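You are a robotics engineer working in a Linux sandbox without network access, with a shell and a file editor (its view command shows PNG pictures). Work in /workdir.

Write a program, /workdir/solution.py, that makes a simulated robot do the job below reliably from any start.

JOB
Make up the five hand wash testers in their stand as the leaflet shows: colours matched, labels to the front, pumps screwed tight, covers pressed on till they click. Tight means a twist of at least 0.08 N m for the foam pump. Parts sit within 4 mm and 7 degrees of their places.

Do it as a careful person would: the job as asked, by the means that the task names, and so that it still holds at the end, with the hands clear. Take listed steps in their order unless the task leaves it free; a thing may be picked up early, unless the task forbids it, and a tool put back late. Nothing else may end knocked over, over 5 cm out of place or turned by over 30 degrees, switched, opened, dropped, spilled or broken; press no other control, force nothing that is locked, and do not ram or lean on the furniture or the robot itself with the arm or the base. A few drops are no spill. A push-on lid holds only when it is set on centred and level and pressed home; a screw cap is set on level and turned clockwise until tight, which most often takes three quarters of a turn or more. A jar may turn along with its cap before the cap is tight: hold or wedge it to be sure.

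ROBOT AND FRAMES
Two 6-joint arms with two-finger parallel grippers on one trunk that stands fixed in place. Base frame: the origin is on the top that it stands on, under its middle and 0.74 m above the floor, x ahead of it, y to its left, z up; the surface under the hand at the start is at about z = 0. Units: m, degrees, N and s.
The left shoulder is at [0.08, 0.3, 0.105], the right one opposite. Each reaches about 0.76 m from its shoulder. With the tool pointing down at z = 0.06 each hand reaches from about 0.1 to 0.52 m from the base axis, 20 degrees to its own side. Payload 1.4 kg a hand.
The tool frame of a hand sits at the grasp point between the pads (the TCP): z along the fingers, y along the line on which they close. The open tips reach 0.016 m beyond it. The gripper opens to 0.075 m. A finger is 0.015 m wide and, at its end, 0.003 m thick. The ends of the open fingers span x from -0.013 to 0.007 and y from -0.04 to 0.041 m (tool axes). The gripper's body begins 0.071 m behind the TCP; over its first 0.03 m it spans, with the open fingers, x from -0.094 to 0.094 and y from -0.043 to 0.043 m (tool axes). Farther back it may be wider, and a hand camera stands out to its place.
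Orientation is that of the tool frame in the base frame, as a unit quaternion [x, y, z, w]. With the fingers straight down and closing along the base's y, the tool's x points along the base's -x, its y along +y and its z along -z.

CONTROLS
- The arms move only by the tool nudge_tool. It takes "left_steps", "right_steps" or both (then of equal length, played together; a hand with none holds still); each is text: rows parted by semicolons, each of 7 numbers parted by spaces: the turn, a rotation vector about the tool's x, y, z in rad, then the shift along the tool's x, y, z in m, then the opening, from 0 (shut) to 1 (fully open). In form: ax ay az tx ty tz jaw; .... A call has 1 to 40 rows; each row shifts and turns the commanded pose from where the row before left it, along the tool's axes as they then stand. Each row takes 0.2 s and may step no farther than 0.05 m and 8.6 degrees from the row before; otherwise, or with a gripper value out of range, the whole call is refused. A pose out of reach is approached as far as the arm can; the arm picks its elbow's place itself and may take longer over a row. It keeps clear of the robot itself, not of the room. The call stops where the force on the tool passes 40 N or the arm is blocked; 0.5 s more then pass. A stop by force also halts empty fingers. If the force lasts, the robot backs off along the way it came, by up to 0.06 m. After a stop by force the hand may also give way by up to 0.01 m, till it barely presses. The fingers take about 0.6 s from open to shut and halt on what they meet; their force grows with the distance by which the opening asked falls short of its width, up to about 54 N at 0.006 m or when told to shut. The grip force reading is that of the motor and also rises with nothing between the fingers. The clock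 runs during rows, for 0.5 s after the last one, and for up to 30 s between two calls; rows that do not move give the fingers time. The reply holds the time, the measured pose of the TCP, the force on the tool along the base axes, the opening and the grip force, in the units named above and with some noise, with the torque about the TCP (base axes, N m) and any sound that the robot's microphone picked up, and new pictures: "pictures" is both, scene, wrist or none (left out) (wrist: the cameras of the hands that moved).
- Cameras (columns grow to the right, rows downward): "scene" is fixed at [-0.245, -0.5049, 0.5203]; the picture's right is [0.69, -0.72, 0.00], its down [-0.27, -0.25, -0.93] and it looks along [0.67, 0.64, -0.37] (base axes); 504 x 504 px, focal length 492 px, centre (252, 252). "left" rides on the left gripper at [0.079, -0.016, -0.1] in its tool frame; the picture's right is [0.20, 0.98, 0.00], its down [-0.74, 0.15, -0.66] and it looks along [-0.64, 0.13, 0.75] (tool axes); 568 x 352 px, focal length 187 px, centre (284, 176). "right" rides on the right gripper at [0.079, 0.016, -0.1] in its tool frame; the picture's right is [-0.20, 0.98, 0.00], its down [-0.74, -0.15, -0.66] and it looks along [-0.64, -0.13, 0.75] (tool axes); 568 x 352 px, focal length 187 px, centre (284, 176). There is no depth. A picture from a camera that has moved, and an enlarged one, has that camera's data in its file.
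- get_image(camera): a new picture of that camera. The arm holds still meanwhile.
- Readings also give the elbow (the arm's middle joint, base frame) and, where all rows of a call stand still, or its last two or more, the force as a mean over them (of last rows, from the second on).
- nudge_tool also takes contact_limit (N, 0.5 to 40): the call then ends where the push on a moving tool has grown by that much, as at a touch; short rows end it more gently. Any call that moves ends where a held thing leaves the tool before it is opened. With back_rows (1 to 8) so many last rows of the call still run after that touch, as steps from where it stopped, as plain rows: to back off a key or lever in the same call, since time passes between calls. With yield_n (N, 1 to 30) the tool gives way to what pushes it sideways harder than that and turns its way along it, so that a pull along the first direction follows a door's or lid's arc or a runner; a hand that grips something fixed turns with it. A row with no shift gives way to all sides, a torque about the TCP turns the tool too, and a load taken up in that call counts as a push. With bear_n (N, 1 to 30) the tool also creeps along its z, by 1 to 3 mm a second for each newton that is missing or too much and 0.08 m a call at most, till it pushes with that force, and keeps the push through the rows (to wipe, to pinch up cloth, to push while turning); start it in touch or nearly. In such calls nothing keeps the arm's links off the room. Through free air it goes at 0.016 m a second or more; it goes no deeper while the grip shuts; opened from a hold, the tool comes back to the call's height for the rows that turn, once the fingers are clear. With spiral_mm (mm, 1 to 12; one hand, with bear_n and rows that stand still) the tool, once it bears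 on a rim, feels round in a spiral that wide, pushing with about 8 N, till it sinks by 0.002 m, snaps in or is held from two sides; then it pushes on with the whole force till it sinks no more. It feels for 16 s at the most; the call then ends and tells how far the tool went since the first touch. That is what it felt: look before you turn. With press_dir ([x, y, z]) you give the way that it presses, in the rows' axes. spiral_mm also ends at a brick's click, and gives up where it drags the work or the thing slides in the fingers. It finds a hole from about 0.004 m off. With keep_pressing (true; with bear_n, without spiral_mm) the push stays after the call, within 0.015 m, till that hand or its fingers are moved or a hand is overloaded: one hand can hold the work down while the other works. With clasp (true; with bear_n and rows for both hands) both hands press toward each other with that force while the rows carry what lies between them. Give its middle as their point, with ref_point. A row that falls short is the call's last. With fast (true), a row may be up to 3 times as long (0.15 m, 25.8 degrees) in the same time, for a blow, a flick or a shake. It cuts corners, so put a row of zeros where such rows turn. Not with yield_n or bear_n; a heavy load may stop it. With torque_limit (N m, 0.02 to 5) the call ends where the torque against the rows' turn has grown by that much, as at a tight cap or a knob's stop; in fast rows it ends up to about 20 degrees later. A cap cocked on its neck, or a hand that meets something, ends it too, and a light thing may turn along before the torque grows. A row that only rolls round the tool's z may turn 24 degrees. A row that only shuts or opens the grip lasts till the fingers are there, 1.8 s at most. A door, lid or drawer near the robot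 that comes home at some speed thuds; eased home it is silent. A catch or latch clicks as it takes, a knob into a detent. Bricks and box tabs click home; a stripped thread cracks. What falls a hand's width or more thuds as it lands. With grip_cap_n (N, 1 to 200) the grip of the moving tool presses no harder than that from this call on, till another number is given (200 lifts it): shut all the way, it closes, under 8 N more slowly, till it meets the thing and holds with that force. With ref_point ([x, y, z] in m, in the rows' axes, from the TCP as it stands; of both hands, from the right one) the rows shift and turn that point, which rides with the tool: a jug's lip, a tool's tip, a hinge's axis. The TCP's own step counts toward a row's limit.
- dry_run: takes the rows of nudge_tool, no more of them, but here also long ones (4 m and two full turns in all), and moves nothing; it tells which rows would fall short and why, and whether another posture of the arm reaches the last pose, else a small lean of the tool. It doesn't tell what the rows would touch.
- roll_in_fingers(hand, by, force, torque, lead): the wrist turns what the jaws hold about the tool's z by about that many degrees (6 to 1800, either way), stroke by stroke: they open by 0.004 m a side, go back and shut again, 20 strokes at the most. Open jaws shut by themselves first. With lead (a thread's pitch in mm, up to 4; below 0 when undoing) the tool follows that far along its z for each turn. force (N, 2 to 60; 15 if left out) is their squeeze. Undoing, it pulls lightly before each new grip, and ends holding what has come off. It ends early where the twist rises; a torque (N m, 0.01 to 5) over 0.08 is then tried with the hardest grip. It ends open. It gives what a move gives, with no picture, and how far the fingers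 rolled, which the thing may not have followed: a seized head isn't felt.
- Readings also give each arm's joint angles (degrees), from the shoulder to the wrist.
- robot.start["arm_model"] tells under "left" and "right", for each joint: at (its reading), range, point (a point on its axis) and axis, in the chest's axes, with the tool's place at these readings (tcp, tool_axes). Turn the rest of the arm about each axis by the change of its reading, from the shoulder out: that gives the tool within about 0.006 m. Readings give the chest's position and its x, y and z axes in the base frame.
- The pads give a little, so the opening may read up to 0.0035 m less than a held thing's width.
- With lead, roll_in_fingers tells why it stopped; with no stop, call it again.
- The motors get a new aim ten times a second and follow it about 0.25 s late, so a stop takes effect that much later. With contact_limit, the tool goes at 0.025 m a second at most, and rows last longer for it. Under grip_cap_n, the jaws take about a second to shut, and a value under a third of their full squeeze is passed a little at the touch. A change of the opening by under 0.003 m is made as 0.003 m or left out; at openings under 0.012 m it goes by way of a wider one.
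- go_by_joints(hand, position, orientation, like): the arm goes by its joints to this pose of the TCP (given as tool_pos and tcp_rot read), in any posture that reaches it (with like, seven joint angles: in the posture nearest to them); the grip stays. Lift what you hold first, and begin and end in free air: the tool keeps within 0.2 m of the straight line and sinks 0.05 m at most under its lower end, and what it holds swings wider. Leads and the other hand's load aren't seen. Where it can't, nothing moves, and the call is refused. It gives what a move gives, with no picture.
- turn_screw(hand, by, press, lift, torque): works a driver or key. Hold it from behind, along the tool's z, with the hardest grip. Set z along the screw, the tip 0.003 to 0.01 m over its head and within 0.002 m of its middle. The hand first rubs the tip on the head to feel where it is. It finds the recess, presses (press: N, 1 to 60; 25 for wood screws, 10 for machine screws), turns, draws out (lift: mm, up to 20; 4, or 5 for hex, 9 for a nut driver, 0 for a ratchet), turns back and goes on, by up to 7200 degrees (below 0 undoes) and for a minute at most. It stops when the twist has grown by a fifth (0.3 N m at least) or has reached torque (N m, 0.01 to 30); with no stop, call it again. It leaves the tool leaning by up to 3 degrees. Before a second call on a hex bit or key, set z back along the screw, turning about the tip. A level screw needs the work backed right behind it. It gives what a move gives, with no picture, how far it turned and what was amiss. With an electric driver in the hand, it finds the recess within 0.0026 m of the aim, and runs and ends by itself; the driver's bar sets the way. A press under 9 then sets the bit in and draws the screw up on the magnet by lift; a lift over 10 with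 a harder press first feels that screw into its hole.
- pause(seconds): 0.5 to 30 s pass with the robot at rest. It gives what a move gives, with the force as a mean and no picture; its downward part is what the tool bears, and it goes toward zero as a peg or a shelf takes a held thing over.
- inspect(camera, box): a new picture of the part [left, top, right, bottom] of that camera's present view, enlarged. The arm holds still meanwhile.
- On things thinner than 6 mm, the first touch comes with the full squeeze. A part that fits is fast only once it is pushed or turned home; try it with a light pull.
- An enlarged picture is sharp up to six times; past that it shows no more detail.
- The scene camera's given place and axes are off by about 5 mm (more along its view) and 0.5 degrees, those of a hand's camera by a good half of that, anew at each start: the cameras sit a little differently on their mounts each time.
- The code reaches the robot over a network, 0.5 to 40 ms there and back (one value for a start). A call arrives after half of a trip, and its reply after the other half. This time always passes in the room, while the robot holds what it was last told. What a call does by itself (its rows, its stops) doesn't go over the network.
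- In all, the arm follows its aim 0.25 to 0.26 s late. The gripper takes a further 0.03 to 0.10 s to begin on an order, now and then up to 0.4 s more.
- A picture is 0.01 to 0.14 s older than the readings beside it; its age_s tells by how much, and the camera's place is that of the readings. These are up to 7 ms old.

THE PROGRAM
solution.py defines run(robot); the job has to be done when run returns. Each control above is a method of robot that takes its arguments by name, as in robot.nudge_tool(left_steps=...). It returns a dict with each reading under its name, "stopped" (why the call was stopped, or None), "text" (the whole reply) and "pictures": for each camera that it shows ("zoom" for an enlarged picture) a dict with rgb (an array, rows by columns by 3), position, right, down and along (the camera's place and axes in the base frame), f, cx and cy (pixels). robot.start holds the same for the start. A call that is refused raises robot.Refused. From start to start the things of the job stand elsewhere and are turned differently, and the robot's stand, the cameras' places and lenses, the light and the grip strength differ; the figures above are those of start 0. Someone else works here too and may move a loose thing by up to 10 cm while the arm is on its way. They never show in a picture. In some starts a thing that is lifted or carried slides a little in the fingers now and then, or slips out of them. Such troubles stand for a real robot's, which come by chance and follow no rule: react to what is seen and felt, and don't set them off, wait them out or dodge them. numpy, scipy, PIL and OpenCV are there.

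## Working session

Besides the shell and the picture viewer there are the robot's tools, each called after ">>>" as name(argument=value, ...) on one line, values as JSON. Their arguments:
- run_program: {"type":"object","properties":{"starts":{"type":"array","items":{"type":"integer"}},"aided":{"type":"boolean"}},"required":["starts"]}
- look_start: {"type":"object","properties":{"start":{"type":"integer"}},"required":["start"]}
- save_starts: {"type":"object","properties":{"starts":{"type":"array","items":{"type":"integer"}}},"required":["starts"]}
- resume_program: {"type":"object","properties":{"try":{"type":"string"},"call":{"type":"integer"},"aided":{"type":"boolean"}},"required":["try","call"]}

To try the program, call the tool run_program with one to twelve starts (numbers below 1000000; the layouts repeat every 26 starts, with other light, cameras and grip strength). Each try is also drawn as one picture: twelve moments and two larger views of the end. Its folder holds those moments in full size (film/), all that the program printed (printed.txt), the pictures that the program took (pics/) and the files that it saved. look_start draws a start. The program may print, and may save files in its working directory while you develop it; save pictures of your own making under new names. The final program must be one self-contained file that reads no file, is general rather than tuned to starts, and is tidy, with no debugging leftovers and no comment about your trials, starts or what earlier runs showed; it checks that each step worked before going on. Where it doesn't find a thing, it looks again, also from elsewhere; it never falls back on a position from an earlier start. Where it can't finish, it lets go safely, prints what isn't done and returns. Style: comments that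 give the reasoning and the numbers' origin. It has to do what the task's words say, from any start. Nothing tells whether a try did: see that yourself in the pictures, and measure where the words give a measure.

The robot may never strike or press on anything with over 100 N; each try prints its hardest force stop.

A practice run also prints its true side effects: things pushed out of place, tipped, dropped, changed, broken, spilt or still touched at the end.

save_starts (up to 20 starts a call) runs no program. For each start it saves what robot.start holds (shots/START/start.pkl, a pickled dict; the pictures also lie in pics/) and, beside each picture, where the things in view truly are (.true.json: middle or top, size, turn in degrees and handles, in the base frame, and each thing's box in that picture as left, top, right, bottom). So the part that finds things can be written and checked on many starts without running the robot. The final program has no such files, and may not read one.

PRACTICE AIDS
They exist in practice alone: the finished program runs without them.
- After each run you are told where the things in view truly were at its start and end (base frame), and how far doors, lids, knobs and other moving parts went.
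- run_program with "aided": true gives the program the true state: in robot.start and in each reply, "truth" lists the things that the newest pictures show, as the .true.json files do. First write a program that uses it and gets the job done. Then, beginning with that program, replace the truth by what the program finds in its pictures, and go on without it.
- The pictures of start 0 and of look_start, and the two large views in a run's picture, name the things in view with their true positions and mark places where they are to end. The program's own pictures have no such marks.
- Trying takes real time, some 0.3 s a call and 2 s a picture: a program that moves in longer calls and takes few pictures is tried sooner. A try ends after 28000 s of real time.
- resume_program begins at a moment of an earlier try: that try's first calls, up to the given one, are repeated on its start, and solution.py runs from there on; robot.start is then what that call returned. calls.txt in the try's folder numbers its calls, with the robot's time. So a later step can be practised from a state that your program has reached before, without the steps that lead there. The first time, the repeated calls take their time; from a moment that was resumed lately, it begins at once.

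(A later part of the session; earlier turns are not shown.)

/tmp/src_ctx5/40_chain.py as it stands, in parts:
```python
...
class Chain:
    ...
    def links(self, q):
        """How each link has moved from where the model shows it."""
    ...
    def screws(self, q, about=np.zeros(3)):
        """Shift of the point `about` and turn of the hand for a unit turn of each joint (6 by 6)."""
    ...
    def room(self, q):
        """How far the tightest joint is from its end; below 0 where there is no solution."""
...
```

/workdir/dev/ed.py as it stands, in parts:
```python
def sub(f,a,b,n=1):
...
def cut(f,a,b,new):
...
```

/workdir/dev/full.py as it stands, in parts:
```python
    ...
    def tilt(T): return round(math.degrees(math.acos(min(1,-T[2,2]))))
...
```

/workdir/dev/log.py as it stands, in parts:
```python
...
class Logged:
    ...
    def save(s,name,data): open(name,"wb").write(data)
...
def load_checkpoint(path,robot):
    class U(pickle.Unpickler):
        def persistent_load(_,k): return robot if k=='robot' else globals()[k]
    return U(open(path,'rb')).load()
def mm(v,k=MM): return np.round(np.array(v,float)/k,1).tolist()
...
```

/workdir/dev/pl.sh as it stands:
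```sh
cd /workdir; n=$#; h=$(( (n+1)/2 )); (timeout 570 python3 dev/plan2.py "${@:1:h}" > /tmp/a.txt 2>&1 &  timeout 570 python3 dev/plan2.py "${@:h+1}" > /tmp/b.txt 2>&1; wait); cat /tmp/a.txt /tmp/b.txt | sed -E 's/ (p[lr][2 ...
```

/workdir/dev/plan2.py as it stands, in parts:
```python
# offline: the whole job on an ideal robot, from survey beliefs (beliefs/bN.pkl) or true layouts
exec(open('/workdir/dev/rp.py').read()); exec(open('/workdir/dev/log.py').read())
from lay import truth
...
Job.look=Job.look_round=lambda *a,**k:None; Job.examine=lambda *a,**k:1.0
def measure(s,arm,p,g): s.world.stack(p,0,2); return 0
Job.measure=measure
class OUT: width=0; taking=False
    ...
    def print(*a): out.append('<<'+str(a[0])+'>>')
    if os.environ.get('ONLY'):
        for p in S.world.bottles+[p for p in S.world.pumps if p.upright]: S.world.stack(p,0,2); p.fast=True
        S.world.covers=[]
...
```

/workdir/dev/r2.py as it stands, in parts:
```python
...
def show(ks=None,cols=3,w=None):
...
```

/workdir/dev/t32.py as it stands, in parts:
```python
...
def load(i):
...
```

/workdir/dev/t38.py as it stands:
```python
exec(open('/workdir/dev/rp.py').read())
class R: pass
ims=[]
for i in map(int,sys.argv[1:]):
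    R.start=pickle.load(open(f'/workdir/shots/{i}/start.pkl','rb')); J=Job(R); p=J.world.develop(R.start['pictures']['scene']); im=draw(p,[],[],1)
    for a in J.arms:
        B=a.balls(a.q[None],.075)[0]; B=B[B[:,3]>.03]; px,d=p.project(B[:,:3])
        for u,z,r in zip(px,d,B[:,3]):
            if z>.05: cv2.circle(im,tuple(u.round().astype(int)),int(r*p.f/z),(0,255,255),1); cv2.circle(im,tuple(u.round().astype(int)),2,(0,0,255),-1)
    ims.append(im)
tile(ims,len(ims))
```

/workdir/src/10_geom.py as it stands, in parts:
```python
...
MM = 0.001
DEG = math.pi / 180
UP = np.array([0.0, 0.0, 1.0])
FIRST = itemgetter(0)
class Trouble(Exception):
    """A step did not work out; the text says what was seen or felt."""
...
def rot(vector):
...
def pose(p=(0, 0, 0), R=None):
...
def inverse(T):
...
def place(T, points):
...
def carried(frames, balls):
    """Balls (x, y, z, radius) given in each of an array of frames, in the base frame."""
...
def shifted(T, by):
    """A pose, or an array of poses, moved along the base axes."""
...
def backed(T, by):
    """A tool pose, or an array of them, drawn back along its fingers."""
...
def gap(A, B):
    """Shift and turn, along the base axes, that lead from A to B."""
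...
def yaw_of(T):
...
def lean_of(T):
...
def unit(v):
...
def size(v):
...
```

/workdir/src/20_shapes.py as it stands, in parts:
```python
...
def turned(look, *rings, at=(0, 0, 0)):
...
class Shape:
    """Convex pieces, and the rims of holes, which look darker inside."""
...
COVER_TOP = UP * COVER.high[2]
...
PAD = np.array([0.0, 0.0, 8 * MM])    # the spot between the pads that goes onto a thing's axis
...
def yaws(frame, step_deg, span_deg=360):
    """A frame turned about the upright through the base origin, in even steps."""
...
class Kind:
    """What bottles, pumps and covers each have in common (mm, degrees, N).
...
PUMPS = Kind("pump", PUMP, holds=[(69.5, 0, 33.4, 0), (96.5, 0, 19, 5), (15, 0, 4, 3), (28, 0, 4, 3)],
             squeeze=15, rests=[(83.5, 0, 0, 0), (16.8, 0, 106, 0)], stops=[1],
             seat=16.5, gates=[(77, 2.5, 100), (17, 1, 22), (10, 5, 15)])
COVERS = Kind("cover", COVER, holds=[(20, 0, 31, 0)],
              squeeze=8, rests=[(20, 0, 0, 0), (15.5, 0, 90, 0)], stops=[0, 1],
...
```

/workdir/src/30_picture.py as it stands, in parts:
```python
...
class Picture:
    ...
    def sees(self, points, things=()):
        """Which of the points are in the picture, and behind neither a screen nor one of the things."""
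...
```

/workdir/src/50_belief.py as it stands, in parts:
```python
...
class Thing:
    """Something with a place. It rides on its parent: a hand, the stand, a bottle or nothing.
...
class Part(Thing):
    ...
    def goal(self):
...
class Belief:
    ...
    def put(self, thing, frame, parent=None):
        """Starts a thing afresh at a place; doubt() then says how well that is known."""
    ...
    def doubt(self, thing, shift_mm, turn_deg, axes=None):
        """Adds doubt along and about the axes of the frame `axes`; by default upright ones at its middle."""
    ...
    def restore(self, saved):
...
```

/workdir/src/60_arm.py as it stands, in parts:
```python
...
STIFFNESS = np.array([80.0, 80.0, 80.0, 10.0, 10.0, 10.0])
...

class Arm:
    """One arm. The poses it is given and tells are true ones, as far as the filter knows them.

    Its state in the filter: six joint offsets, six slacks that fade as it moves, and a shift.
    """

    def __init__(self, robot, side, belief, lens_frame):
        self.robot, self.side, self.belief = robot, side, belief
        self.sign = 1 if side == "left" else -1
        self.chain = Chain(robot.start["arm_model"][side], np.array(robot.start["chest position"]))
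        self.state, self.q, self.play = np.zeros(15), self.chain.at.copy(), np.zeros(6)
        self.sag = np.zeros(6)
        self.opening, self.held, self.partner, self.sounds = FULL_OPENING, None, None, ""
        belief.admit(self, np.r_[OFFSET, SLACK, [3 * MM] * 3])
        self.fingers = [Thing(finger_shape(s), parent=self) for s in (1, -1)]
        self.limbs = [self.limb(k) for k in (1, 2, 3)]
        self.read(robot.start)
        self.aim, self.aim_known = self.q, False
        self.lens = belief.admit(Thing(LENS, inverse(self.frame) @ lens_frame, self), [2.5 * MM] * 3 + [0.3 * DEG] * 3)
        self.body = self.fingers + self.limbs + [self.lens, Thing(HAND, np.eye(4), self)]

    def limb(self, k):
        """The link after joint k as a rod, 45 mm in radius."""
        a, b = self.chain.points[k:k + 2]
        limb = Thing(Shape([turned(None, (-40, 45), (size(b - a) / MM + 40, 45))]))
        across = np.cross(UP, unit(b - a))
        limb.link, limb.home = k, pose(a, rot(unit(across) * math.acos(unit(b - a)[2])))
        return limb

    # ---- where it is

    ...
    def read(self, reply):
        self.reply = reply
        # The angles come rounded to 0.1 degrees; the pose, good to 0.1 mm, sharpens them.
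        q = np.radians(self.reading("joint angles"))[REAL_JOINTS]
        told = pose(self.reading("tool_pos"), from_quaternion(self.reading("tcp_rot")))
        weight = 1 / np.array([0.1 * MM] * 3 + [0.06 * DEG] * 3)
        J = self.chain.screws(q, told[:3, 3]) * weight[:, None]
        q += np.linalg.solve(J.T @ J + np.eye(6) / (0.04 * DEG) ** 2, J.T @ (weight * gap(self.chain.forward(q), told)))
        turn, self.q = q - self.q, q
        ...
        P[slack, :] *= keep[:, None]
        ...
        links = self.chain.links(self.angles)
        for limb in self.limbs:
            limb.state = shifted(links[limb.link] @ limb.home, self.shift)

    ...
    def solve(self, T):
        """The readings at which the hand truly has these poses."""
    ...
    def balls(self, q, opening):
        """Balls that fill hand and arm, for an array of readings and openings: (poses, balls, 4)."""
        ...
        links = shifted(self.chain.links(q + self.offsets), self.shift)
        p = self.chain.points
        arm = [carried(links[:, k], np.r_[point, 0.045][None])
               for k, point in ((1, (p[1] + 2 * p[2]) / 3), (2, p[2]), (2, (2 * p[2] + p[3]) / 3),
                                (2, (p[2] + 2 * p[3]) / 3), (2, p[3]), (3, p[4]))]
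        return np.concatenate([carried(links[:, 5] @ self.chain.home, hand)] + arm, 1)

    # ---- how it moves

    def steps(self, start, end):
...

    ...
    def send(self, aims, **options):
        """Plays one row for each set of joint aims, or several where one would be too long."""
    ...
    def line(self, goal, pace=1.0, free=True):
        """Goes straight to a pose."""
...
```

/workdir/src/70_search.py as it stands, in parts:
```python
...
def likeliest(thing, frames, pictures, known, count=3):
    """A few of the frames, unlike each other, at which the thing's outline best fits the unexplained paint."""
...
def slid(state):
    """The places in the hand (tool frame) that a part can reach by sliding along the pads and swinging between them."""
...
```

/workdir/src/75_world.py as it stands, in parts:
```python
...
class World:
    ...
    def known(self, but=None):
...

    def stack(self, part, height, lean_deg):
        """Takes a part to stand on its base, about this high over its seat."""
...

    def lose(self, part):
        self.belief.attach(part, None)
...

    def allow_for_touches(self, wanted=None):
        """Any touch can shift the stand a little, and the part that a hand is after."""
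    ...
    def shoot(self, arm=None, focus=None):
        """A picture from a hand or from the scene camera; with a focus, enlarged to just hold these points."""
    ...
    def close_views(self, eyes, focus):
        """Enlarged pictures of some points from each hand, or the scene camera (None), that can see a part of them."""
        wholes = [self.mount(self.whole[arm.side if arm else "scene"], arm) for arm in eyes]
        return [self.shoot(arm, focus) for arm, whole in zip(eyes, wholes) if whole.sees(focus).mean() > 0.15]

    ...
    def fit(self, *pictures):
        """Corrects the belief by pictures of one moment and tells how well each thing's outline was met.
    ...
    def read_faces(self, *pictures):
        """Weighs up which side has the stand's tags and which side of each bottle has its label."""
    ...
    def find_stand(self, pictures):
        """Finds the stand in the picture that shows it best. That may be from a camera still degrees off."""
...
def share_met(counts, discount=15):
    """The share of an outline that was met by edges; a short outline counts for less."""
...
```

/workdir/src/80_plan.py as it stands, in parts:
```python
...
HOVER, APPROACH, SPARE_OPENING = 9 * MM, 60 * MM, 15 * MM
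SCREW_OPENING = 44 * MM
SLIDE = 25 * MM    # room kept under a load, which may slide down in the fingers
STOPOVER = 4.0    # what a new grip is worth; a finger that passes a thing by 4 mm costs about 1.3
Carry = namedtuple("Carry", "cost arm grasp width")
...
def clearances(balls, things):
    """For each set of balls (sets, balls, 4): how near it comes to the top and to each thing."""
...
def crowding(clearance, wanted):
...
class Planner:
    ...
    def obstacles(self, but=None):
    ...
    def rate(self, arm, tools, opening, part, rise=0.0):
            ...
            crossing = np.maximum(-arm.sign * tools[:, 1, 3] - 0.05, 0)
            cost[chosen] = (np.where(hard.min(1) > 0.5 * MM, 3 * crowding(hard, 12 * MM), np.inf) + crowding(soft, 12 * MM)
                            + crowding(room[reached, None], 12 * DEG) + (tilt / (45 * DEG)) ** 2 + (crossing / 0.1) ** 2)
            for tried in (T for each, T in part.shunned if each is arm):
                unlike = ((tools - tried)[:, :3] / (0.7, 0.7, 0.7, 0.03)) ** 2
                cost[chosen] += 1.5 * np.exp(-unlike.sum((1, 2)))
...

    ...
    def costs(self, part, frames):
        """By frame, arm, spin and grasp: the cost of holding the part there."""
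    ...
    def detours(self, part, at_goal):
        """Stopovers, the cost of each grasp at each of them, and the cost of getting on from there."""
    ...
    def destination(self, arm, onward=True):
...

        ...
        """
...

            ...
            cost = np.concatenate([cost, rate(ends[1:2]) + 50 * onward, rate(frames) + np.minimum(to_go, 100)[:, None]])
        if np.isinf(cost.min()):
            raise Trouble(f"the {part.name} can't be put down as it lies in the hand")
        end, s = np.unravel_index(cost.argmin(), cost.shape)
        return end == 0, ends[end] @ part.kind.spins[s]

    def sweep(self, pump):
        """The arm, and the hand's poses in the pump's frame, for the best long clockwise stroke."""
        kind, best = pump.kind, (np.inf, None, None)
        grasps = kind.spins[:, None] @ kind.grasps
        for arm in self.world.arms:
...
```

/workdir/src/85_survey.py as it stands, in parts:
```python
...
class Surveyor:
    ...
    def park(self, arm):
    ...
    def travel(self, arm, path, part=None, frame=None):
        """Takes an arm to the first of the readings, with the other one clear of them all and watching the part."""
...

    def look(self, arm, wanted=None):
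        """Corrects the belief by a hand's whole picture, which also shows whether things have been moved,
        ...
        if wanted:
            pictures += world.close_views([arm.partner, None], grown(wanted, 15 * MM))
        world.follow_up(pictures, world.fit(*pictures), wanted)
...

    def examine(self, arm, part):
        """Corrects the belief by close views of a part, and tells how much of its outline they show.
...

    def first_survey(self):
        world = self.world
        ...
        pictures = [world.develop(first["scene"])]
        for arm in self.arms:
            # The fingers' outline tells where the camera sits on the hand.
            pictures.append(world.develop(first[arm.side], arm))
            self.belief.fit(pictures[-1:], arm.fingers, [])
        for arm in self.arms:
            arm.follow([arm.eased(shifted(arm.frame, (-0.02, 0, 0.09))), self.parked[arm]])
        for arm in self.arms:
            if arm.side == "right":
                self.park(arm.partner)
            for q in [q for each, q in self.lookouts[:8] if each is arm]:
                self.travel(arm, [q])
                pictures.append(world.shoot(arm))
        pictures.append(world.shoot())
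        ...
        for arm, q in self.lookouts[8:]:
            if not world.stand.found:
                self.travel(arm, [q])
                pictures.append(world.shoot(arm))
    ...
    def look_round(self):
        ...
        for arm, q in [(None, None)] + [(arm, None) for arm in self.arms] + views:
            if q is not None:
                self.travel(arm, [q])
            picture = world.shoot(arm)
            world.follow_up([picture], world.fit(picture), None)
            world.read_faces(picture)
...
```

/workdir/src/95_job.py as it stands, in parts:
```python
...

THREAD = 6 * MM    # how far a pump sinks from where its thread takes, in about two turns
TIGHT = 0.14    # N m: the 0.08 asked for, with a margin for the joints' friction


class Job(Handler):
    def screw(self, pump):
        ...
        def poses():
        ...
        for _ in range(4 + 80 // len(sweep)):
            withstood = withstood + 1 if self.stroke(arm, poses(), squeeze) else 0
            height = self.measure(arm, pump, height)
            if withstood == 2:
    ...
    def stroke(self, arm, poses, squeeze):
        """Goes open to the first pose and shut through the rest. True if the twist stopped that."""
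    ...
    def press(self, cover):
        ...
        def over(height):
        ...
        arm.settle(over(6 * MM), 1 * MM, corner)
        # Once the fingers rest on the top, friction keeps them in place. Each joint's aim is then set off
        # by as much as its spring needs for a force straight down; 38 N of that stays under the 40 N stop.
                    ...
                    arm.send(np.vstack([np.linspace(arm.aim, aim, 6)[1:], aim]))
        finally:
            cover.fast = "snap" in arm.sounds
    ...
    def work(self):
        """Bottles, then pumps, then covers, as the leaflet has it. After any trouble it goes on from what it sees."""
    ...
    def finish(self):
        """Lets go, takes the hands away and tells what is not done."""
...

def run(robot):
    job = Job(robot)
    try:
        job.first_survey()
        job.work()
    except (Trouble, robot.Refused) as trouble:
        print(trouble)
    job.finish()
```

```bash
cd /workdir && cat dev/ed.py && python3 - <<'E'
import sys; sys.path.insert(0,'dev')
from ed import *
sub('src/60_arm.py','''        self.limbs = [self.limb(k) for k in (1, 2, 3)]
''','''        # The forearm's tube starts 60 mm above the elbow's axis.
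        shoulder, elbow, wrist, hand = self.chain.points[1:5]
        crest = elbow + 0.06 * unit(np.cross(np.cross(wrist - elbow, UP), wrist - elbow))
        self.limbs = [limb(1, shoulder, elbow), limb(2, crest, wrist), limb(3, wrist, hand)]
        self.knuckles = [(1, (shoulder + 2 * elbow) / 3, 0.045), (2, elbow, 0.045), (2, wrist, 0.05), (3, hand, 0.045)]
        self.knuckles += [(2, point, 0.04) for point in np.linspace(crest, wrist, 4, endpoint=False)]
''')
sub('src/60_arm.py','''    def limb(self, k):
        """The link after joint k as a rod, 45 mm in radius."""
        a, b = self.chain.points[k:k + 2]
        limb = Thing(Shape([turned(None, (-40, 45), (size(b - a) / MM + 40, 45))]))
        across = np.cross(UP, unit(b - a))
        limb.link, limb.home = k, pose(a, rot(unit(across) * math.acos(unit(b - a)[2])))
        return limb

''','')
sub('src/60_arm.py','''class Arm:
''','''def limb(link, a, b):
    """A rod from a to b, 45 mm in radius, that moves with one of the arm's links."""
    rod = Thing(Shape([turned(None, (-40, 45), (size(b - a) / MM + 40, 45))]))
    rod.link, rod.home = link, pose(a, rot(unit(np.cross(UP, b - a)) * math.acos(unit(b - a)[2])))
    return rod


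class Arm:
''')
sub('src/60_arm.py','''        for limb in self.limbs:
            limb.state = shifted(links[limb.link] @ limb.home, self.shift)''','''        for rod in self.limbs:
            rod.state = shifted(links[rod.link] @ rod.home, self.shift)''')
sub('src/60_arm.py','''        p = self.chain.points
        arm = [carried(links[:, k], np.r_[point, 0.045][None])
               for k, point in ((1, (p[1] + 2 * p[2]) / 3), (2, p[2]), (2, (2 * p[2] + p[3]) / 3),
                                (2, (p[2] + 2 * p[3]) / 3), (2, p[3]), (3, p[4]))]
''','''        arm = [carried(links[:, link], np.r_[point, radius][None]) for link, point, radius in self.knuckles]
''')
E
python3 dev/t38.py 0 9 13
```

```text
def sub(f,a,b,n=1):
    f='/workdir/src/'+f if '/' not in f else f
    s=open(f).read(); assert s.count(a)>=1,(f,a); open(f,'w').write(s.replace(a,b) if n==0 else s.replace(a,b,n))
def cut(f,a,b,new):
    f='/workdir/src/'+f if '/' not in f else f
    s=open(f).read(); i=s.index(a); j=s.index(b,i+1) if b else len(s); open(f,'w').write(s[:i]+new+s[j:])
```

View /workdir/dev/m.png

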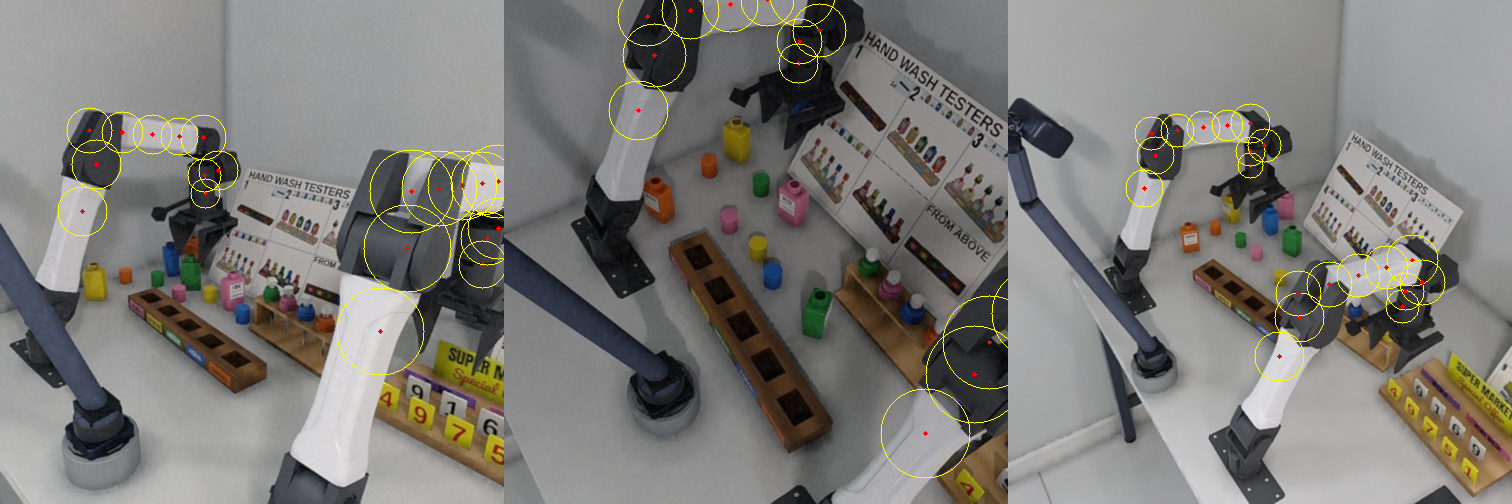

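```bash
cd /workdir && python3 - <<'E'
import sys; sys.path.insert(0,'dev')
from ed import *
sub('60_arm.py','''        # The forearm's tube starts 60 mm above the elbow's axis.
        shoulder, elbow, wrist, hand = self.chain.points[1:5]
        crest = elbow + 0.06 * unit(np.cross(np.cross(wrist - elbow, UP), wrist - elbow))
        self.limbs = [limb(1, shoulder, elbow), limb(2, crest, wrist), limb(3, wrist, hand)]
        self.knuckles = [(1, (shoulder + 2 * elbow) / 3, 0.045), (2, elbow, 0.045), (2, wrist, 0.05), (3, hand, 0.045)]
        self.knuckles += [(2, point, 0.04) for point in np.linspace(crest, wrist, 4, endpoint=False)]
''','''        # The forearm's tube starts 60 mm above the elbow's axis, and a motor stands 40 mm out from the wrist.
        shoulder, elbow, wrist, hinge = self.chain.points[1:5]
        crest = elbow + 0.06 * unit(np.cross(np.cross(wrist - elbow, UP), wrist - elbow))
        motor = hinge + 0.04 * unit((hinge - wrist) @ self.chain.axes[4] * self.chain.axes[4])
        self.limbs = [limb(1, shoulder, elbow), limb(2, crest, wrist), limb(3, wrist, hinge)]
        self.knuckles = [(1, (shoulder + 2 * elbow) / 3, 0.045), (2, elbow, 0.045), (3, hinge, 0.045), (3, motor, 0.035)]
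        self.knuckles += [(2, point, 0.04) for point in np.linspace(crest, wrist, 5)]
''')
E
python3 dev/t38.py 9 13 && python3 -c "
import cv2; im=cv2.imread('/workdir/dev/m.png'); cv2.imwrite('/workdir/dev/m.png',cv2.resize(im[:350],None,fx=1.6,fy=1.6))"
```

```text
(no output)
```

View /workdir/dev/m.png

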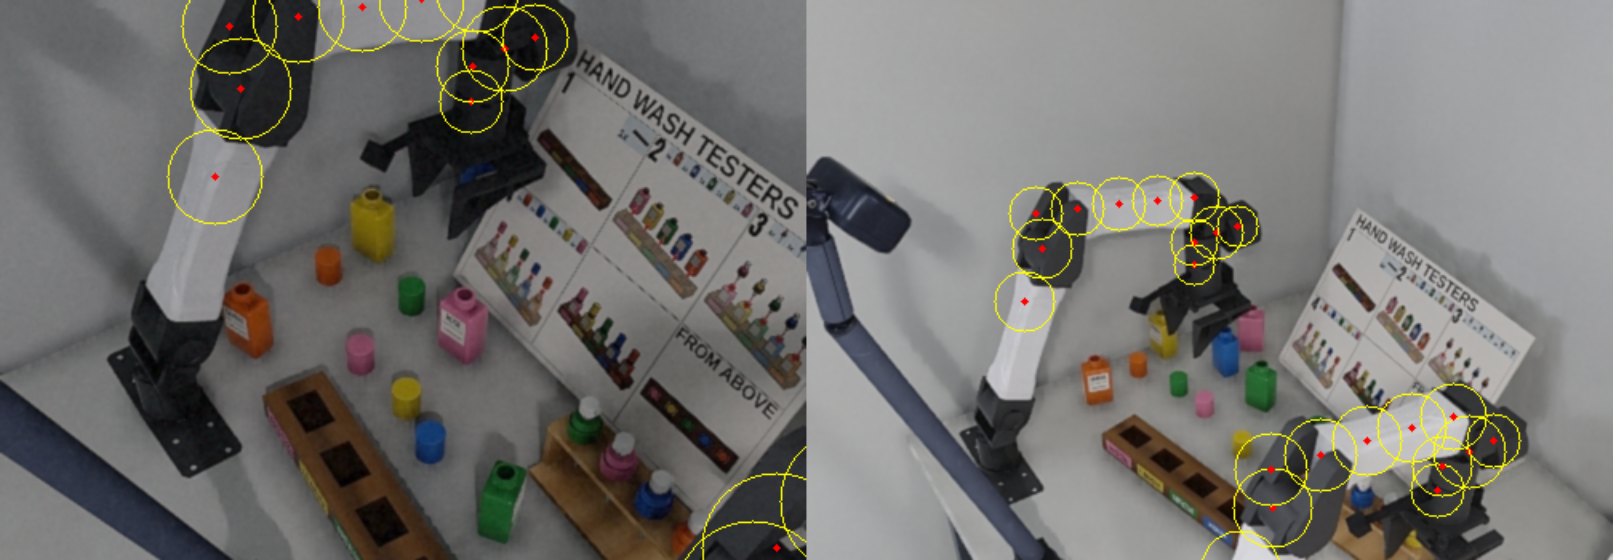

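```bash
cd /workdir && python3 - <<'E'
import sys; sys.path.insert(0,'dev')
from ed import *
# pressing within the joints' range
sub('60_arm.py','''    # ---- how it moves
''','''    def per_newton(self, q, point):
        """How far each joint's spring is wound up when the hand presses straight down on a point with 1 N."""
        return -self.chain.screws(q + self.offsets, point - self.shift)[2] / STIFFNESS

    # ---- how it moves
''')
sub('80_plan.py','''SCREW_OPENING = 44 * MM
''','''SCREW_OPENING = 44 * MM
PUSHES = (12, 20, 27, 33, 38)    # N on a cover, step by step; the last stays under the robot's 40 N stop
''')
sub('80_plan.py','''        if np.isinf(cost.min()):
            raise Trouble(f"no hand can press the {cover.name}")
''','''        if np.isinf(cost.min()):
            raise Trouble(f"no hand can press the {cover.name}")
        # The wrist is soft: its aim lies up to 30 degrees beyond it, and that too has to be within its range.
        for a, k in np.argwhere(np.isfinite(cost)):
            arm = self.world.arms[a]
            q = arm.solve(cover.goal @ tips[k])
            aim = q + PUSHES[-1] * arm.per_newton(q, place(cover.goal, COVER_TOP))
            cost[a, k] += 3 * crowding(arm.chain.room(aim[None]), 8 * DEG)
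''')
cut('95_job.py','''        # Once the fingers rest on the top''','''        finally:''','''        # Once the fingers rest on the top, friction keeps them in place while the joints' springs are wound up.
        arm.line(over(-2 * MM), 0.2, free=False)
        touch, per_newton = arm.aim, arm.per_newton(arm.q, place(arm.frame, corner))
        try:
            for force in PUSHES:
                aim = touch + force * per_newton
                if "snap" not in arm.sounds and arm.chain.room(aim) > -3 * DEG:
                    arm.send(np.vstack([np.linspace(arm.aim, aim, 6)[1:], aim]))
''')
# no view at all; cocked pumps
cut('85_survey.py','''    def examine(self, arm, part):''','''    def first_survey''','''    def close_ups(self, arm, part):
        """Enlarged pictures of a part and of where it may get to. One camera judges distance badly, so all three are used."""
        self.world.allow_for_touches()
        near_goal = size(gap(part.frame, part.goal)[:3]) < 0.1
        frames = [part.frame, part.goal if near_goal else shifted(part.frame, -UP * SLIDE)]
        return self.world.close_views([arm, arm.partner, None], np.vstack([place(T, part.shape.corners) for T in frames]))

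    def examine(self, arm, part):
        """Corrects the belief by close views of a part, and tells how much of its outline they show."""
        pictures = self.close_ups(arm, part)
        if not pictures:
            return 0.0
        share = self.fit_in_hand(arm, pictures) if part is arm.held else share_met(self.world.fit(*pictures)[part])
        self.world.read_faces(*pictures)
        return share

    def fit_in_hand(self, arm, pictures):
        """A held part can slide along the pads and swing between them: it has, if that fits clearly better."""
        part, belief = arm.held, self.belief

        def trials():
            yield part.state, 0.5, 1.0
            if best[0] < 0.6:
                yield part.state, 4, 0.85
            if best[0] < 0.5:
                for frame in likeliest(part, arm.frame @ slid(part.state), pictures, self.world.known(part), 4):
                    yield inverse(arm.frame) @ frame, 4, 0.8

        saved, best = belief.save(), (-1, None)
        for part.state, amount, discount in trials():
            belief.doubt(part, np.array([1, 0.2, 1]) * amount, np.array([0.4, 1.6, 0.4]) * amount, arm.frame @ pose(PAD))
            best = max(best, (discount * share_met(self.world.fit(*pictures)[part]), belief.save()), key=FIRST)
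            belief.restore(saved)
        belief.restore(best[1])
        return best[0]

    def seen_on_base(self, arm, part, height, least):
        """Whether close views show a part on its base, about this high over its seat. If not, it is lost."""
        world, level = self.world, pose(UP * height)
        last_seen = part.frame
        world.stack(part, level)
        pictures = self.close_ups(arm, part)
        saved, best = self.belief.save(), (-1, None)
        for posture in [level, *COCKED] if part.kind is PUMPS and height > THREAD / 2 else [level]:
            if best[0] < 0.65:
                world.stack(part, posture)
                best = max(best, (share_met(world.fit(*pictures)[part]), self.belief.save()), key=FIRST)
                self.belief.restore(saved)
        if best[0] > least:
            self.belief.restore(best[1])
            world.read_faces(*pictures)
        else:
            world.lose(part)
        return part.found

''')
sub('85_survey.py','''        last_seen = part.frame
''','')
cut('75_world.py','''    def stack(self, part, height, lean_deg):''','''    def lose''','''    def stack(self, part, posture):
        """Takes a part to be on its base, about in this posture from its seat. Only a pump can lean much there."""
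        lean = 4 if part.kind is PUMPS else 2
        self.belief.put(part, part.goal @ posture, part.base)
        self.belief.doubt(part, (0.6, 0.6, 3), (lean, lean, 0) if part.kind.round else (0.7, 0.7, 1.5))
        part.found, part.askew = True, False

''')
sub('20_shapes.py','''COVERS = Kind(''','''THREAD = 6 * MM    # how far a pump sinks from where its thread takes, in about two turns
# A pump whose collar has caught on the neck's rim stands 11 mm high and leans by 9.5 degrees, about its chamber.
COCKED = yaws(pose(UP * 57 * MM, rot((0, 9.5 * DEG, 0))) @ pose(-UP * 46 * MM), 60)
COVERS = Kind(''')
sub('95_job.py','''THREAD = 6 * MM    # how far a pump sinks from where its thread takes, in about two turns
''','')
sub('95_job.py','''            withstood = withstood + 1 if self.stroke(arm, poses(), squeeze) else 0
''','''            # The pads centre a cocked pump one way only: after a quarter turn the next grip centres it the other way.
            steps = 7 if height > 1.5 * THREAD else len(sweep)
            withstood = withstood + 1 if self.stroke(arm, poses()[:steps], squeeze) else 0
''')
sub('dev/plan2.py','s.world.stack(p,0,2)','s.world.stack(p,np.eye(4))')
sub('dev/plan2.py','S.world.stack(p,0,2)','S.world.stack(p,np.eye(4))')
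sub('dev/log.py',"""    return U(open(path,'rb')).load()""","""    S=U(open(path,'rb')).load()
    for a in S.arms:
        if not hasattr(a,'knuckles'):
            shoulder,elbow,wrist,hinge=a.chain.points[1:5]; crest=elbow+.06*unit(np.cross(np.cross(wrist-elbow,UP),wrist-elbow)); motor=hinge+.04*unit((hinge-wrist)@a.chain.axes[4]*a.chain.axes[4])
            a.knuckles=[(1,(shoulder+2*elbow)/3,.045),(2,elbow,.045),(3,hinge,.045),(3,motor,.035)]+[(2,p,.04) for p in np.linspace(crest,wrist,5)]
    return S""")
E
grep -n "stack(\|\.examine(" src/*.py; bash dev/pl.sh 1 2 4 5 6 8 9 11 13 14 15 19 20 24
```

```text
src/20_shapes.py:47:    fine, coarse = (np.vstack([ring(*r, n=n) for r in rings]) + np.multiply(at, MM) for n in (8, 3))
src/20_shapes.py:60:        self.corners = np.vstack([s.coarse for s in solids])
src/40_chain.py:57:        return np.vstack([np.cross(axes, about - points).T, axes.T])
src/40_chain.py:77:        return self.at + np.stack([t1, t2, t3, wrap(pitch - t2 - t3), t5, t6], -1)
src/50_belief.py:156:        points = np.vstack([np.zeros((0, 3))] + [piece[1] for piece in self.pieces])
src/50_belief.py:157:        normals = np.vstack([np.zeros((0, 2))] + [piece[2] for piece in self.pieces])
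src/60_arm.py:67:            self.rates = np.hstack([screws - np.eye(6, 3) @ at_start[:3], screws, np.eye(6, 3)])
src/60_arm.py:157:        rows = self.rows(np.vstack([self.q, path]), 1.0)[1:]
src/60_arm.py:180:        fine = np.vstack([np.linspace(a, b, 8, endpoint=False) for a, b in zip(path, path[1:])] + [path[-1]])
src/60_arm.py:196:        rows = self.rows(np.vstack([self.q, path]), pace)
src/60_arm.py:198:        aims = np.vstack([aims, aims[-1], aims[-1], rows[-1]]) + self.sag
src/70_search.py:4:GRID = np.stack(np.meshgrid(np.arange(0.02, 0.74, CELL), np.arange(-0.5, 0.62, CELL), [0.0]), -1)
src/70_search.py:36:    corners = np.vstack([solid.coarse for solid in shape.painted])
src/70_search.py:167:    spots, score = np.stack(np.broadcast_arrays(along, across[:, None], 0.0), -1), 0
src/75_world.py:48:    def stack(self, part, posture):
src/75_world.py:145:            return (painted - seen(np.vstack(tags), "wood").sum()) / 30
src/80_plan.py:88:        core = np.vstack([np.zeros(4), part.shape.outposts[::6] - (0, 0, 0, 2 * MM)])
src/80_plan.py:141:        return np.stack([self.rate_grasps(arm, part, frames, kind.grasps, kind.widths) for arm in self.world.arms], 1)
src/80_plan.py:242:            q = arm.rows(np.vstack([arm.q, *way]), 0.4)
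src/80_plan.py:271:        other, rows = arm.partner, arm.rows(np.vstack([arm.q, path]), 1.0)
src/80_plan.py:273:        q = np.vstack([other.q, q[other.chain.room(q) > 8 * DEG]])
src/85_survey.py:60:        return self.world.close_views([arm, arm.partner, None], np.vstack([place(T, part.shape.corners) for T in frames]))
src/85_survey.py:94:        world.stack(part, level)
src/85_survey.py:99:                world.stack(part, posture)
src/90_handle.py:48:        self.examine(arm, part)
src/90_handle.py:64:            seen = self.examine(arm, part) > 0.2
src/90_handle.py:75:            self.examine(arm, part)
src/90_handle.py:96:            seen = self.examine(arm, part) > 0.2
src/95_job.py:66:        self.examine(arm, cover)
src/95_job.py:75:                    arm.send(np.vstack([np.linspace(arm.aim, aim, 6)[1:], aim]))
src/95_job.py:114:                self.examine(arm, part)
1 34s bl2.0 pr13.6[w4 z28 t29 roll0.25 hard10 soft[16 30 6 18 4]] ->[176.0, -110.0] pr5.0 home t70 pr3.1 pr3.1 pl3.4 pl4.0 home t40 
2 23s bl3.6[w32 z52 t20 hard15 soft[14 30 -3 30 30]] pr14.9[w4 z28 t21 roll-0.25 hard8 soft[30 30 30 5 0]] ->[140.0, -116.0] pr5.9 home t70 pl1.9 pr2.2 pr2.1 pl3.1 
4 47s bl2.4 br4.2[w32 z52 t0 hard25] ->[140.0, 94.0] pr16.8[w33 z70 t13 hard2 soft[30 30 -4 4 6]] ->[338.0, -146.0] pr6.9[w33 z70 t36 hard7] home t70 pr2.4 pr2.6 pl3.0 pl3.9 
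5 34s bl3.2[w32 z52 t0 hard1 soft[30 30 15 30 30]] pr16.3[w4 z28 t22 roll-0.25 hard7 soft[30 30 12 7 6]] ->[194.0, -212.0] pr8.0[w33 z70 t36 hard7] home t70 pl2.3 pl2.4 pr2.4 pl4.8 
6 46s bl4.5[w32 z52 t20 hard30 soft[30 30 17 30 30]] ->[140.0, 52.0] bl7.9[w46 z52 t40 hard8 soft[30 30 23 30 30]] ->[422.0, 358.0] br10.3[w22 z84 t30 hard30 soft[30 30 -4 30 30]] ->[140.0, 52.0] pr15.7[w4 z28 t20 roll-0.25 hard13 soft[30 30 28 -1 -6]] ->[200.0, -218.0] pr5.0 home t70 pr2.4 pr2.8 pl2.9 pl3.2 
8 28s bl2.4 pr12.2[w19 z96 t53 roll0.26 hard2 soft[30 30 30 12 13]] home t40 pr3.1 pr3.1 pl3.9 home t40 pl4.5 home t40 
9 47s bl4.5[w22 z84 t30 hard16] bl6.1[w46 z52 t30 hard12] ->[242.0, -8.0] bl8.6[w32 z52 t20 hard19 soft[ 25 30 -22 30 30]] pr22.5[w19 z96 t42 hard1 soft[ 30 30 30 -10 -24]] home t60 pr2.0 pl2.5 pr2.6 pr4.9 
11 34s bl8.3[w22 z84 t20 hard30 soft[ 6 30 8 30 30]] ->[170.0, -20.0] pr13.9[w4 z28 t16 roll0.25 hard15 soft[30 30 15 11 3]] ->[260.0, -152.0] pl6.2[w33 z70 t46 hard7] home t60 pr2.6 pl2.9 pr3.0 pl3.4[w33 z69 t20 hard2] 
13 55s bl4.4[w46 z52 t10 hard30 soft[30 30 13 30 30]] ->[170.0, -20.0] bl6.4[w32 z52 t20 hard28 soft[ 3 30 -2 30 30]] ->[170.0, -20.0] bl6.7[w32 z52 t50 hard23] ->[170.0, -20.0] pl11.7[w4 z15 t16 roll-0.25 hard19 soft[30 30 24 30 30]] ->[176.0, -68.0] pr4.5 home t70 pr2.4 pr2.2 pl3.5 home t40 pr4.0 
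14 25s bl5.7[w46 z52 t40 hard18 soft[30 30 14 30 30]] ->[368.0, 202.0] pr18.1[w4 z28 t25 roll0.25 hard9 soft[30 30 30 19 10]] ->[368.0, 202.0] pl7.9[w33 z70 t39 roll0.25 hard1 soft[30 30 10 30 30]] home t70 pr2.3 pl2.3 pr2.4 pl2.7 
15 16s pr15.5[w19 z96 t29 roll-0.26 hard1 soft[30 30 30 28 30]] home t70 pr2.4 pl2.5 pl2.5 pl3.5 
19 55s bl4.8[w22 z84 t30 hard30 soft[30 30 5 30 30]] bl6.7[w46 z52 t50 hard10] ->[158.0, -50.0] pr14.6[w4 z15 t19 roll0.25 hard15 soft[30 30 10 11 1]] ->[284.0, -176.0] pr6.4[w33 z70 t36 hard8] home t70 pr2.7 pr2.8 pl3.8 pl5.3 home t40 
20 42s bl6.1[w46 z52 t40 hard7] ->[164.0, 28.0] pr12.6[w4 z15 t18 hard8 soft[30 30 30 10 12]] ->[176.0, -194.0] pr4.9 home t70 pr2.7 pr2.7 pl3.7 home t40 pl3.9 home t40 
24 32s bl2.4 home t40 pr13.0[w4 z15 t23 roll0.25 hard14 soft[30 30 16 14 7]] ->[236.0, -212.0] pr5.4 home t70 pr2.5 pr2.7 pl3.2 pl3.5 
```

```bash
cd /workdir && cat > /tmp/c.py <<'E'
P=S.planner; p=[p for p in W.pumps if not p.upright][0]
for b in W.bottles: W.stack(b,np.eye(4))
print(mm(p.frame[:3,3]),mm(place(p.frame,p.kind.grip)),mm(place(p.frame,UP*.1)),lean_of(p.frame)/DEG,'rack',mm(W.rack.frame[:3,3]),yaw_of(W.rack.frame)/DEG,[ (mm(t.shape.low),mm(t.shape.high)) for t in W.surroundings[-2:]])
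k=p.kind; tk=P.costs(p,p.frame[None])[0]+k.costs; go=P.costs(p,p.goal[None])[0].min(1); on=P.detours(p,go)[2]
tot=tk+on[:,None]
for i in np.argsort(tk.ravel())[:14]:
    a,s,g=np.unravel_index(i,tk.shape); arm=W.arms[a]; T=p.frame@k.spins[s]@k.grasps[g]
    B=np.concatenate([arm.balls(arm.solve(X)[None],k.widths[g]+SPARE_OPENING) for X in (T,backed(T,.02))],1)
    print(arm.side,'take %.1f total %.1f'%(tk[a,s,g],tot[a,s,g]),'z%.0f'%(place(k.grasps[g],PAD)[2]/MM),'tilt',tilt(T),'dir %.0f'%(math.atan2(T[1,2],T[0,2])/DEG),'xz %.2f'%T[2,0],'hard',mm(clearances(B,P.obstacles(p)).min()),mm(clearances(B,W.surroundings)[0,3:]))
E
python3 dev/t37.py 9 "$(cat /tmp/c.py)"; ls shots/9/pics runs/032_start61/film | tr '\n' ' '
```

```text
[400.1, -220.2, 30.7] [350.7, -266.9, 16.4] [329.0, -287.5, 10.2] 101.81853105670298 rack [358.2, -112.2, -0.0] -91.00022068847261 [([216.0, -700.0, 0.0], [700.0, -287.9, 16.0]), ([216.0, -700.0, 0.0], [700.0, -305.9, 64.0])]
right take 12.0 total 24.1 z70 tilt 35 dir 68 xz -0.52 hard 1.0 [30.0, -4.4, -18.0]
right take 16.5 total inf z96 tilt 22 dir 43 xz -0.37 hard 1.9 [30.0, -8.0, -15.0]
right take 18.7 total inf z96 tilt 32 dir 43 xz -0.53 hard 1.6 [30.0, -8.9, -21.8]
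right take 20.5 total 22.5 z96 tilt 42 dir 43 xz -0.67 hard 1.5 [30.0, -9.7, -24.1]
right take 23.6 total 30.6 z70 tilt 42 dir 43 xz -0.67 hard 3.5 [30.0, -2.8, -40.6]
right take 24.3 total 31.4 z70 tilt 44 dir 62 xz -0.65 hard 0.9 [30.0, -5.8, -38.7]
right take 31.2 total 33.8 z96 tilt 32 dir 43 xz 0.53 hard 1.7 [30.0, -8.7, -39.1]
right take 35.8 total 40.2 z70 tilt 35 dir 68 xz 0.52 hard 1.1 [30.0, -9.5, -43.5]
right take 39.6 total 42.9 z70 tilt 54 dir 58 xz -0.76 hard 0.9 [30.0, -15.1, -46.9]
right take inf total inf z15 tilt 26 dir 78 xz 0.37 hard -9.2 [17.3, 24.8, -21.2]
right take inf total inf z15 tilt 19 dir 96 xz 0.20 hard -6.3 [0.2, 30.0, -5.2]
right take inf total inf z15 tilt 15 dir 128 xz 0.04 hard -7.7 [-16.6, 30.0, 9.4]
right take inf total inf z15 tilt 17 dir 165 xz -0.13 hard -6.9 [-32.9, 30.0, 19.3]
right take inf total inf z15 tilt 23 dir -172 xz -0.30 hard -4.9 [-47.9, 30.0, 27.7]
runs/032_start61/film: 00_0s.png 01_72s.png 02_117s.png 03_187s.png 04_263s.png 05_412s.png 06_573s.png 07_849s.png 08_994s.png 09_1229s.png 10_1439s.png 11_1684s.png  shots/9/pics: 000_left.json 000_left.png 000_left.true.json 000_right.json 000_right.png 000_right.true.json 000_scene.json 000_scene.png 000_scene.true.json 
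```

```bash
cd /workdir && ls runs/032_start61/pics | head -14 | tr '\n' ' '; python3 - <<'E'
import glob,cv2,numpy as np
F=sorted([f for f in glob.glob('/workdir/runs/032_start61/pics/*_right.png')],key=lambda f:int(f.split('/')[-1].split('_')[0]))[:5]
ims=[cv2.resize(cv2.imread(f),None,fx=1.5,fy=1.5) for f in F[1:5]]
cv2.imwrite('/workdir/dev/m.png',np.vstack([np.hstack(ims[:2]),np.hstack(ims[2:])]))
E
```

```text
000_left.json 000_left.png 000_right.json 000_right.png 000_scene.json 000_scene.png 008_left.json 008_left.png 012_left.json 012_left.png 016_left.json 016_left.png 019_left.json 019_left.png 
```

View /workdir/dev/m.png

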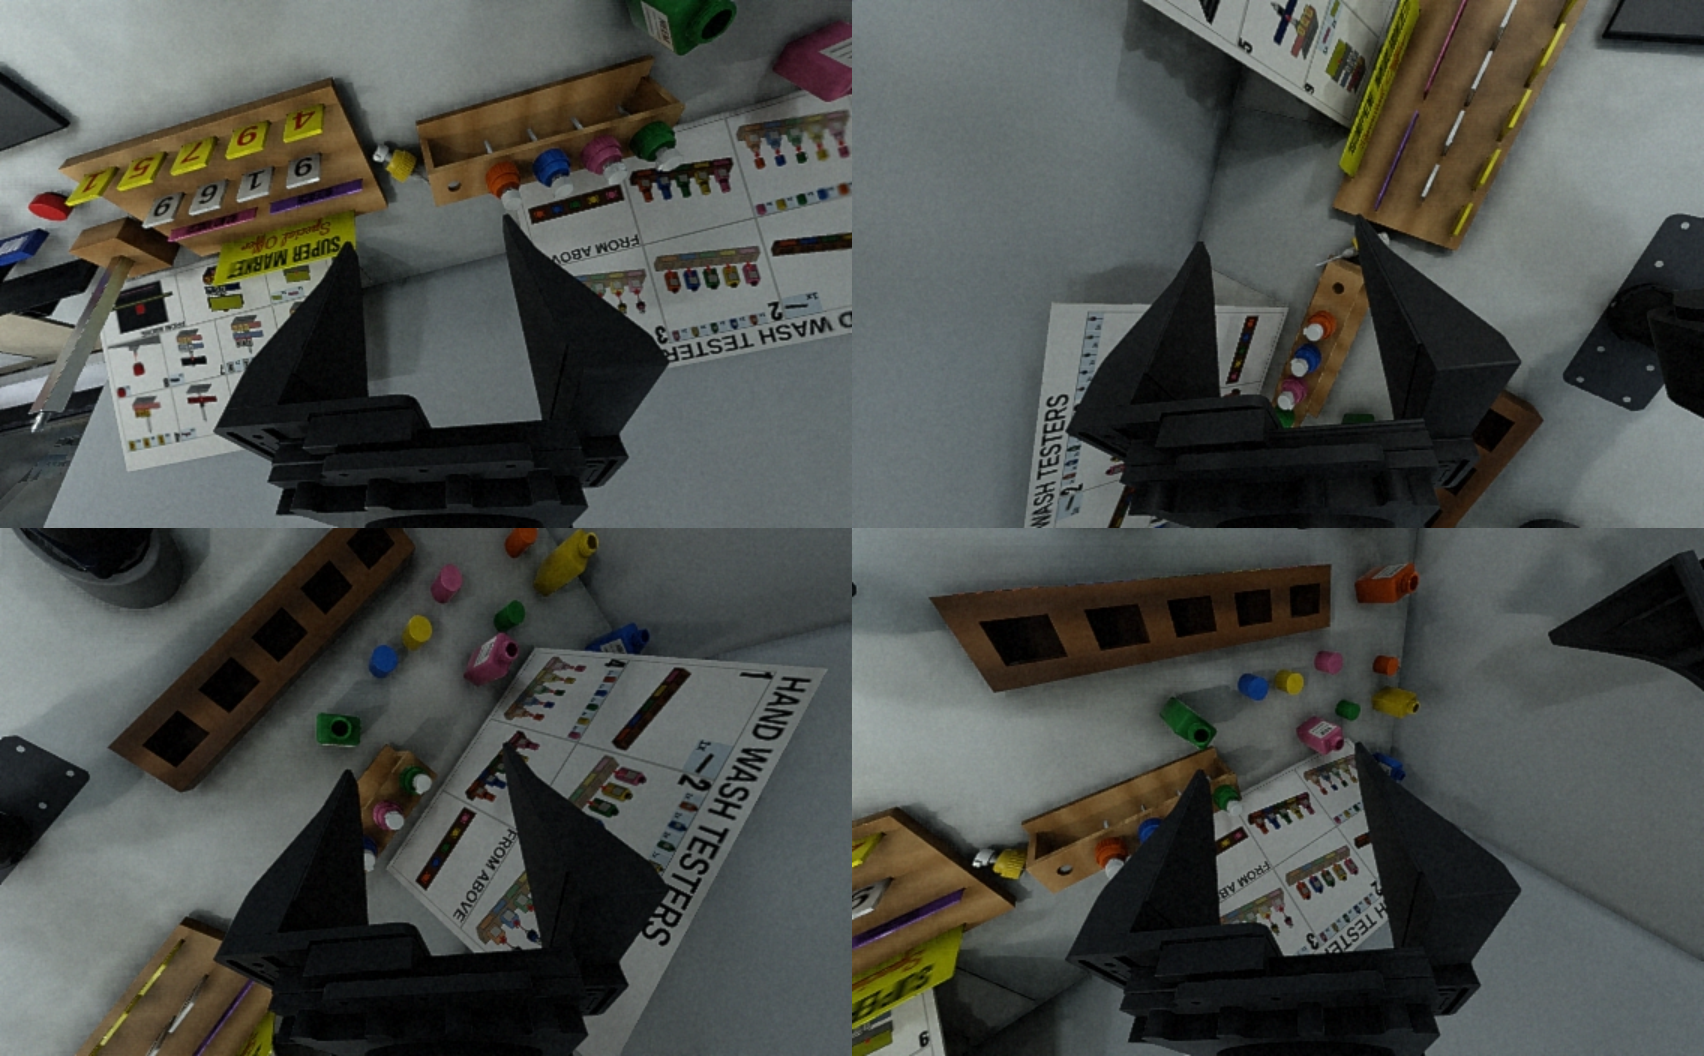

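```bash
cd /workdir && python3 - <<'E'
import sys; sys.path.insert(0,'dev')
from ed import *
sub('80_plan.py','''            cost[chosen] = (np.where(hard.min(1) > 0.5 * MM, 3 * crowding(hard, 12 * MM), np.inf) + crowding(soft, 12 * MM)
                            + crowding(room[reached, None], 12 * DEG) + (tilt / (45 * DEG)) ** 2 + (crossing / 0.1) ** 2)
''','''            cost[chosen] = (np.where(hard.min(1) > 0.5 * MM, 3 * crowding(hard, 12 * MM), np.inf)
                            + crowding(soft, 12 * MM) + 2 * crowding(soft + 12 * MM, 12 * MM)
                            + crowding(room[reached, None], 12 * DEG) + (tilt / (45 * DEG)) ** 2 + (crossing / 0.1) ** 2)
''')
sub('85_survey.py','''    def look(self, arm, wanted=None):''','''    def view_from(self, arm, q):
        """A picture from a lookout, or from where the arm has got to if its way there fails."""
        try:
            self.travel(arm, [q])
        except Trouble as trouble:
            print(trouble)
        return self.world.shoot(arm)

    def look(self, arm, wanted=None):''')
cut('85_survey.py','''        for arm in self.arms:
            if arm.side == "right":''','''        if not world.stand.found:
            raise''','''        for arm in self.arms:
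            self.park(arm.partner)
            pictures += [self.view_from(arm, q) for each, q in self.lookouts[:8] if each is arm]
        pictures.append(world.shoot())
        world.find_stand(pictures[:1] + pictures[3:])
        for arm, q in self.lookouts[8:]:
            if not world.stand.found:
                pictures.append(self.view_from(arm, q))
                world.find_stand(pictures[-1:])
''')
sub('85_survey.py','''            self.park(arm.partner)
            pictures +=''','''            pictures +=''')
sub('85_survey.py','''if each is arm]
''','''if each is arm]
            self.park(arm)
''')
sub('85_survey.py','''            if q is not None:
                self.travel(arm, [q])
            picture = world.shoot(arm)
''','''            picture = world.shoot(arm) if q is None else self.view_from(arm, q)
''')
sub('75_world.py','whole.sees(focus).mean() > 0.15','whole.sees(focus).mean() > 0.1')
cut('95_job.py','def run(robot):',None,'''def run(robot):
    job = Job(robot)
    try:
        job.first_survey()
        job.work()
    except Exception as trouble:    # whatever it is, the hands still have to let go and get clear
        print(trouble)
    job.finish()
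''')
E
sed -n '/def first_survey/,/return stills/p' src/85_survey.py; cat dev/m5.py
```

```text
    def first_survey(self):
        world = self.world
        first = world.robot.start["pictures"]
        pictures = [world.develop(first["scene"])]
        for arm in self.arms:
            # The fingers' outline tells where the camera sits on the hand.
            pictures.append(world.develop(first[arm.side], arm))
            self.belief.fit(pictures[-1:], arm.fingers, [])
        for arm in self.arms:
            arm.follow([arm.eased(shifted(arm.frame, (-0.02, 0, 0.09))), self.parked[arm]])
        for arm in self.arms:
            pictures += [self.view_from(arm, q) for each, q in self.lookouts[:8] if each is arm]
            self.park(arm)
        pictures.append(world.shoot())
        world.find_stand(pictures[:1] + pictures[3:])
        for arm, q in self.lookouts[8:]:
            if not world.stand.found:
                pictures.append(self.view_from(arm, q))
                world.find_stand(pictures[-1:])
        if not world.stand.found:
            raise Trouble("the stand is not to be seen")
        # What is plain to see comes first, so that a doubtful match can't take another part's paint.
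        for least, ways in ((0.6, 1), (0.55, 2), (0.4, 2), (None, None)):
            stills = []
            for picture in pictures:
                world.recall(picture)
                world.fit(picture)
                world.read_faces(picture)
                stills.append(picture.still())
            world.count_pockets(stills)
            for part in world.parts:
                if least and not part.found:
                    world.find(part, stills, least, ways)
            if least and not world.rack.found:
                world.find_rack(stills)
            self.planner.fence_in(stills)
        return stills
def MAIN(J):
    if RESUME: return J.work(),J.finish()
    J.first_survey(); W=J.world; k=min(range(5),key=lambda k:J.planner.carry(W.bottles[k]).cost)
    W.bottles,W.pumps,W.covers=[[g[k]] for g in (W.bottles,W.pumps,W.covers)]
    J.work(); J.finish()
```

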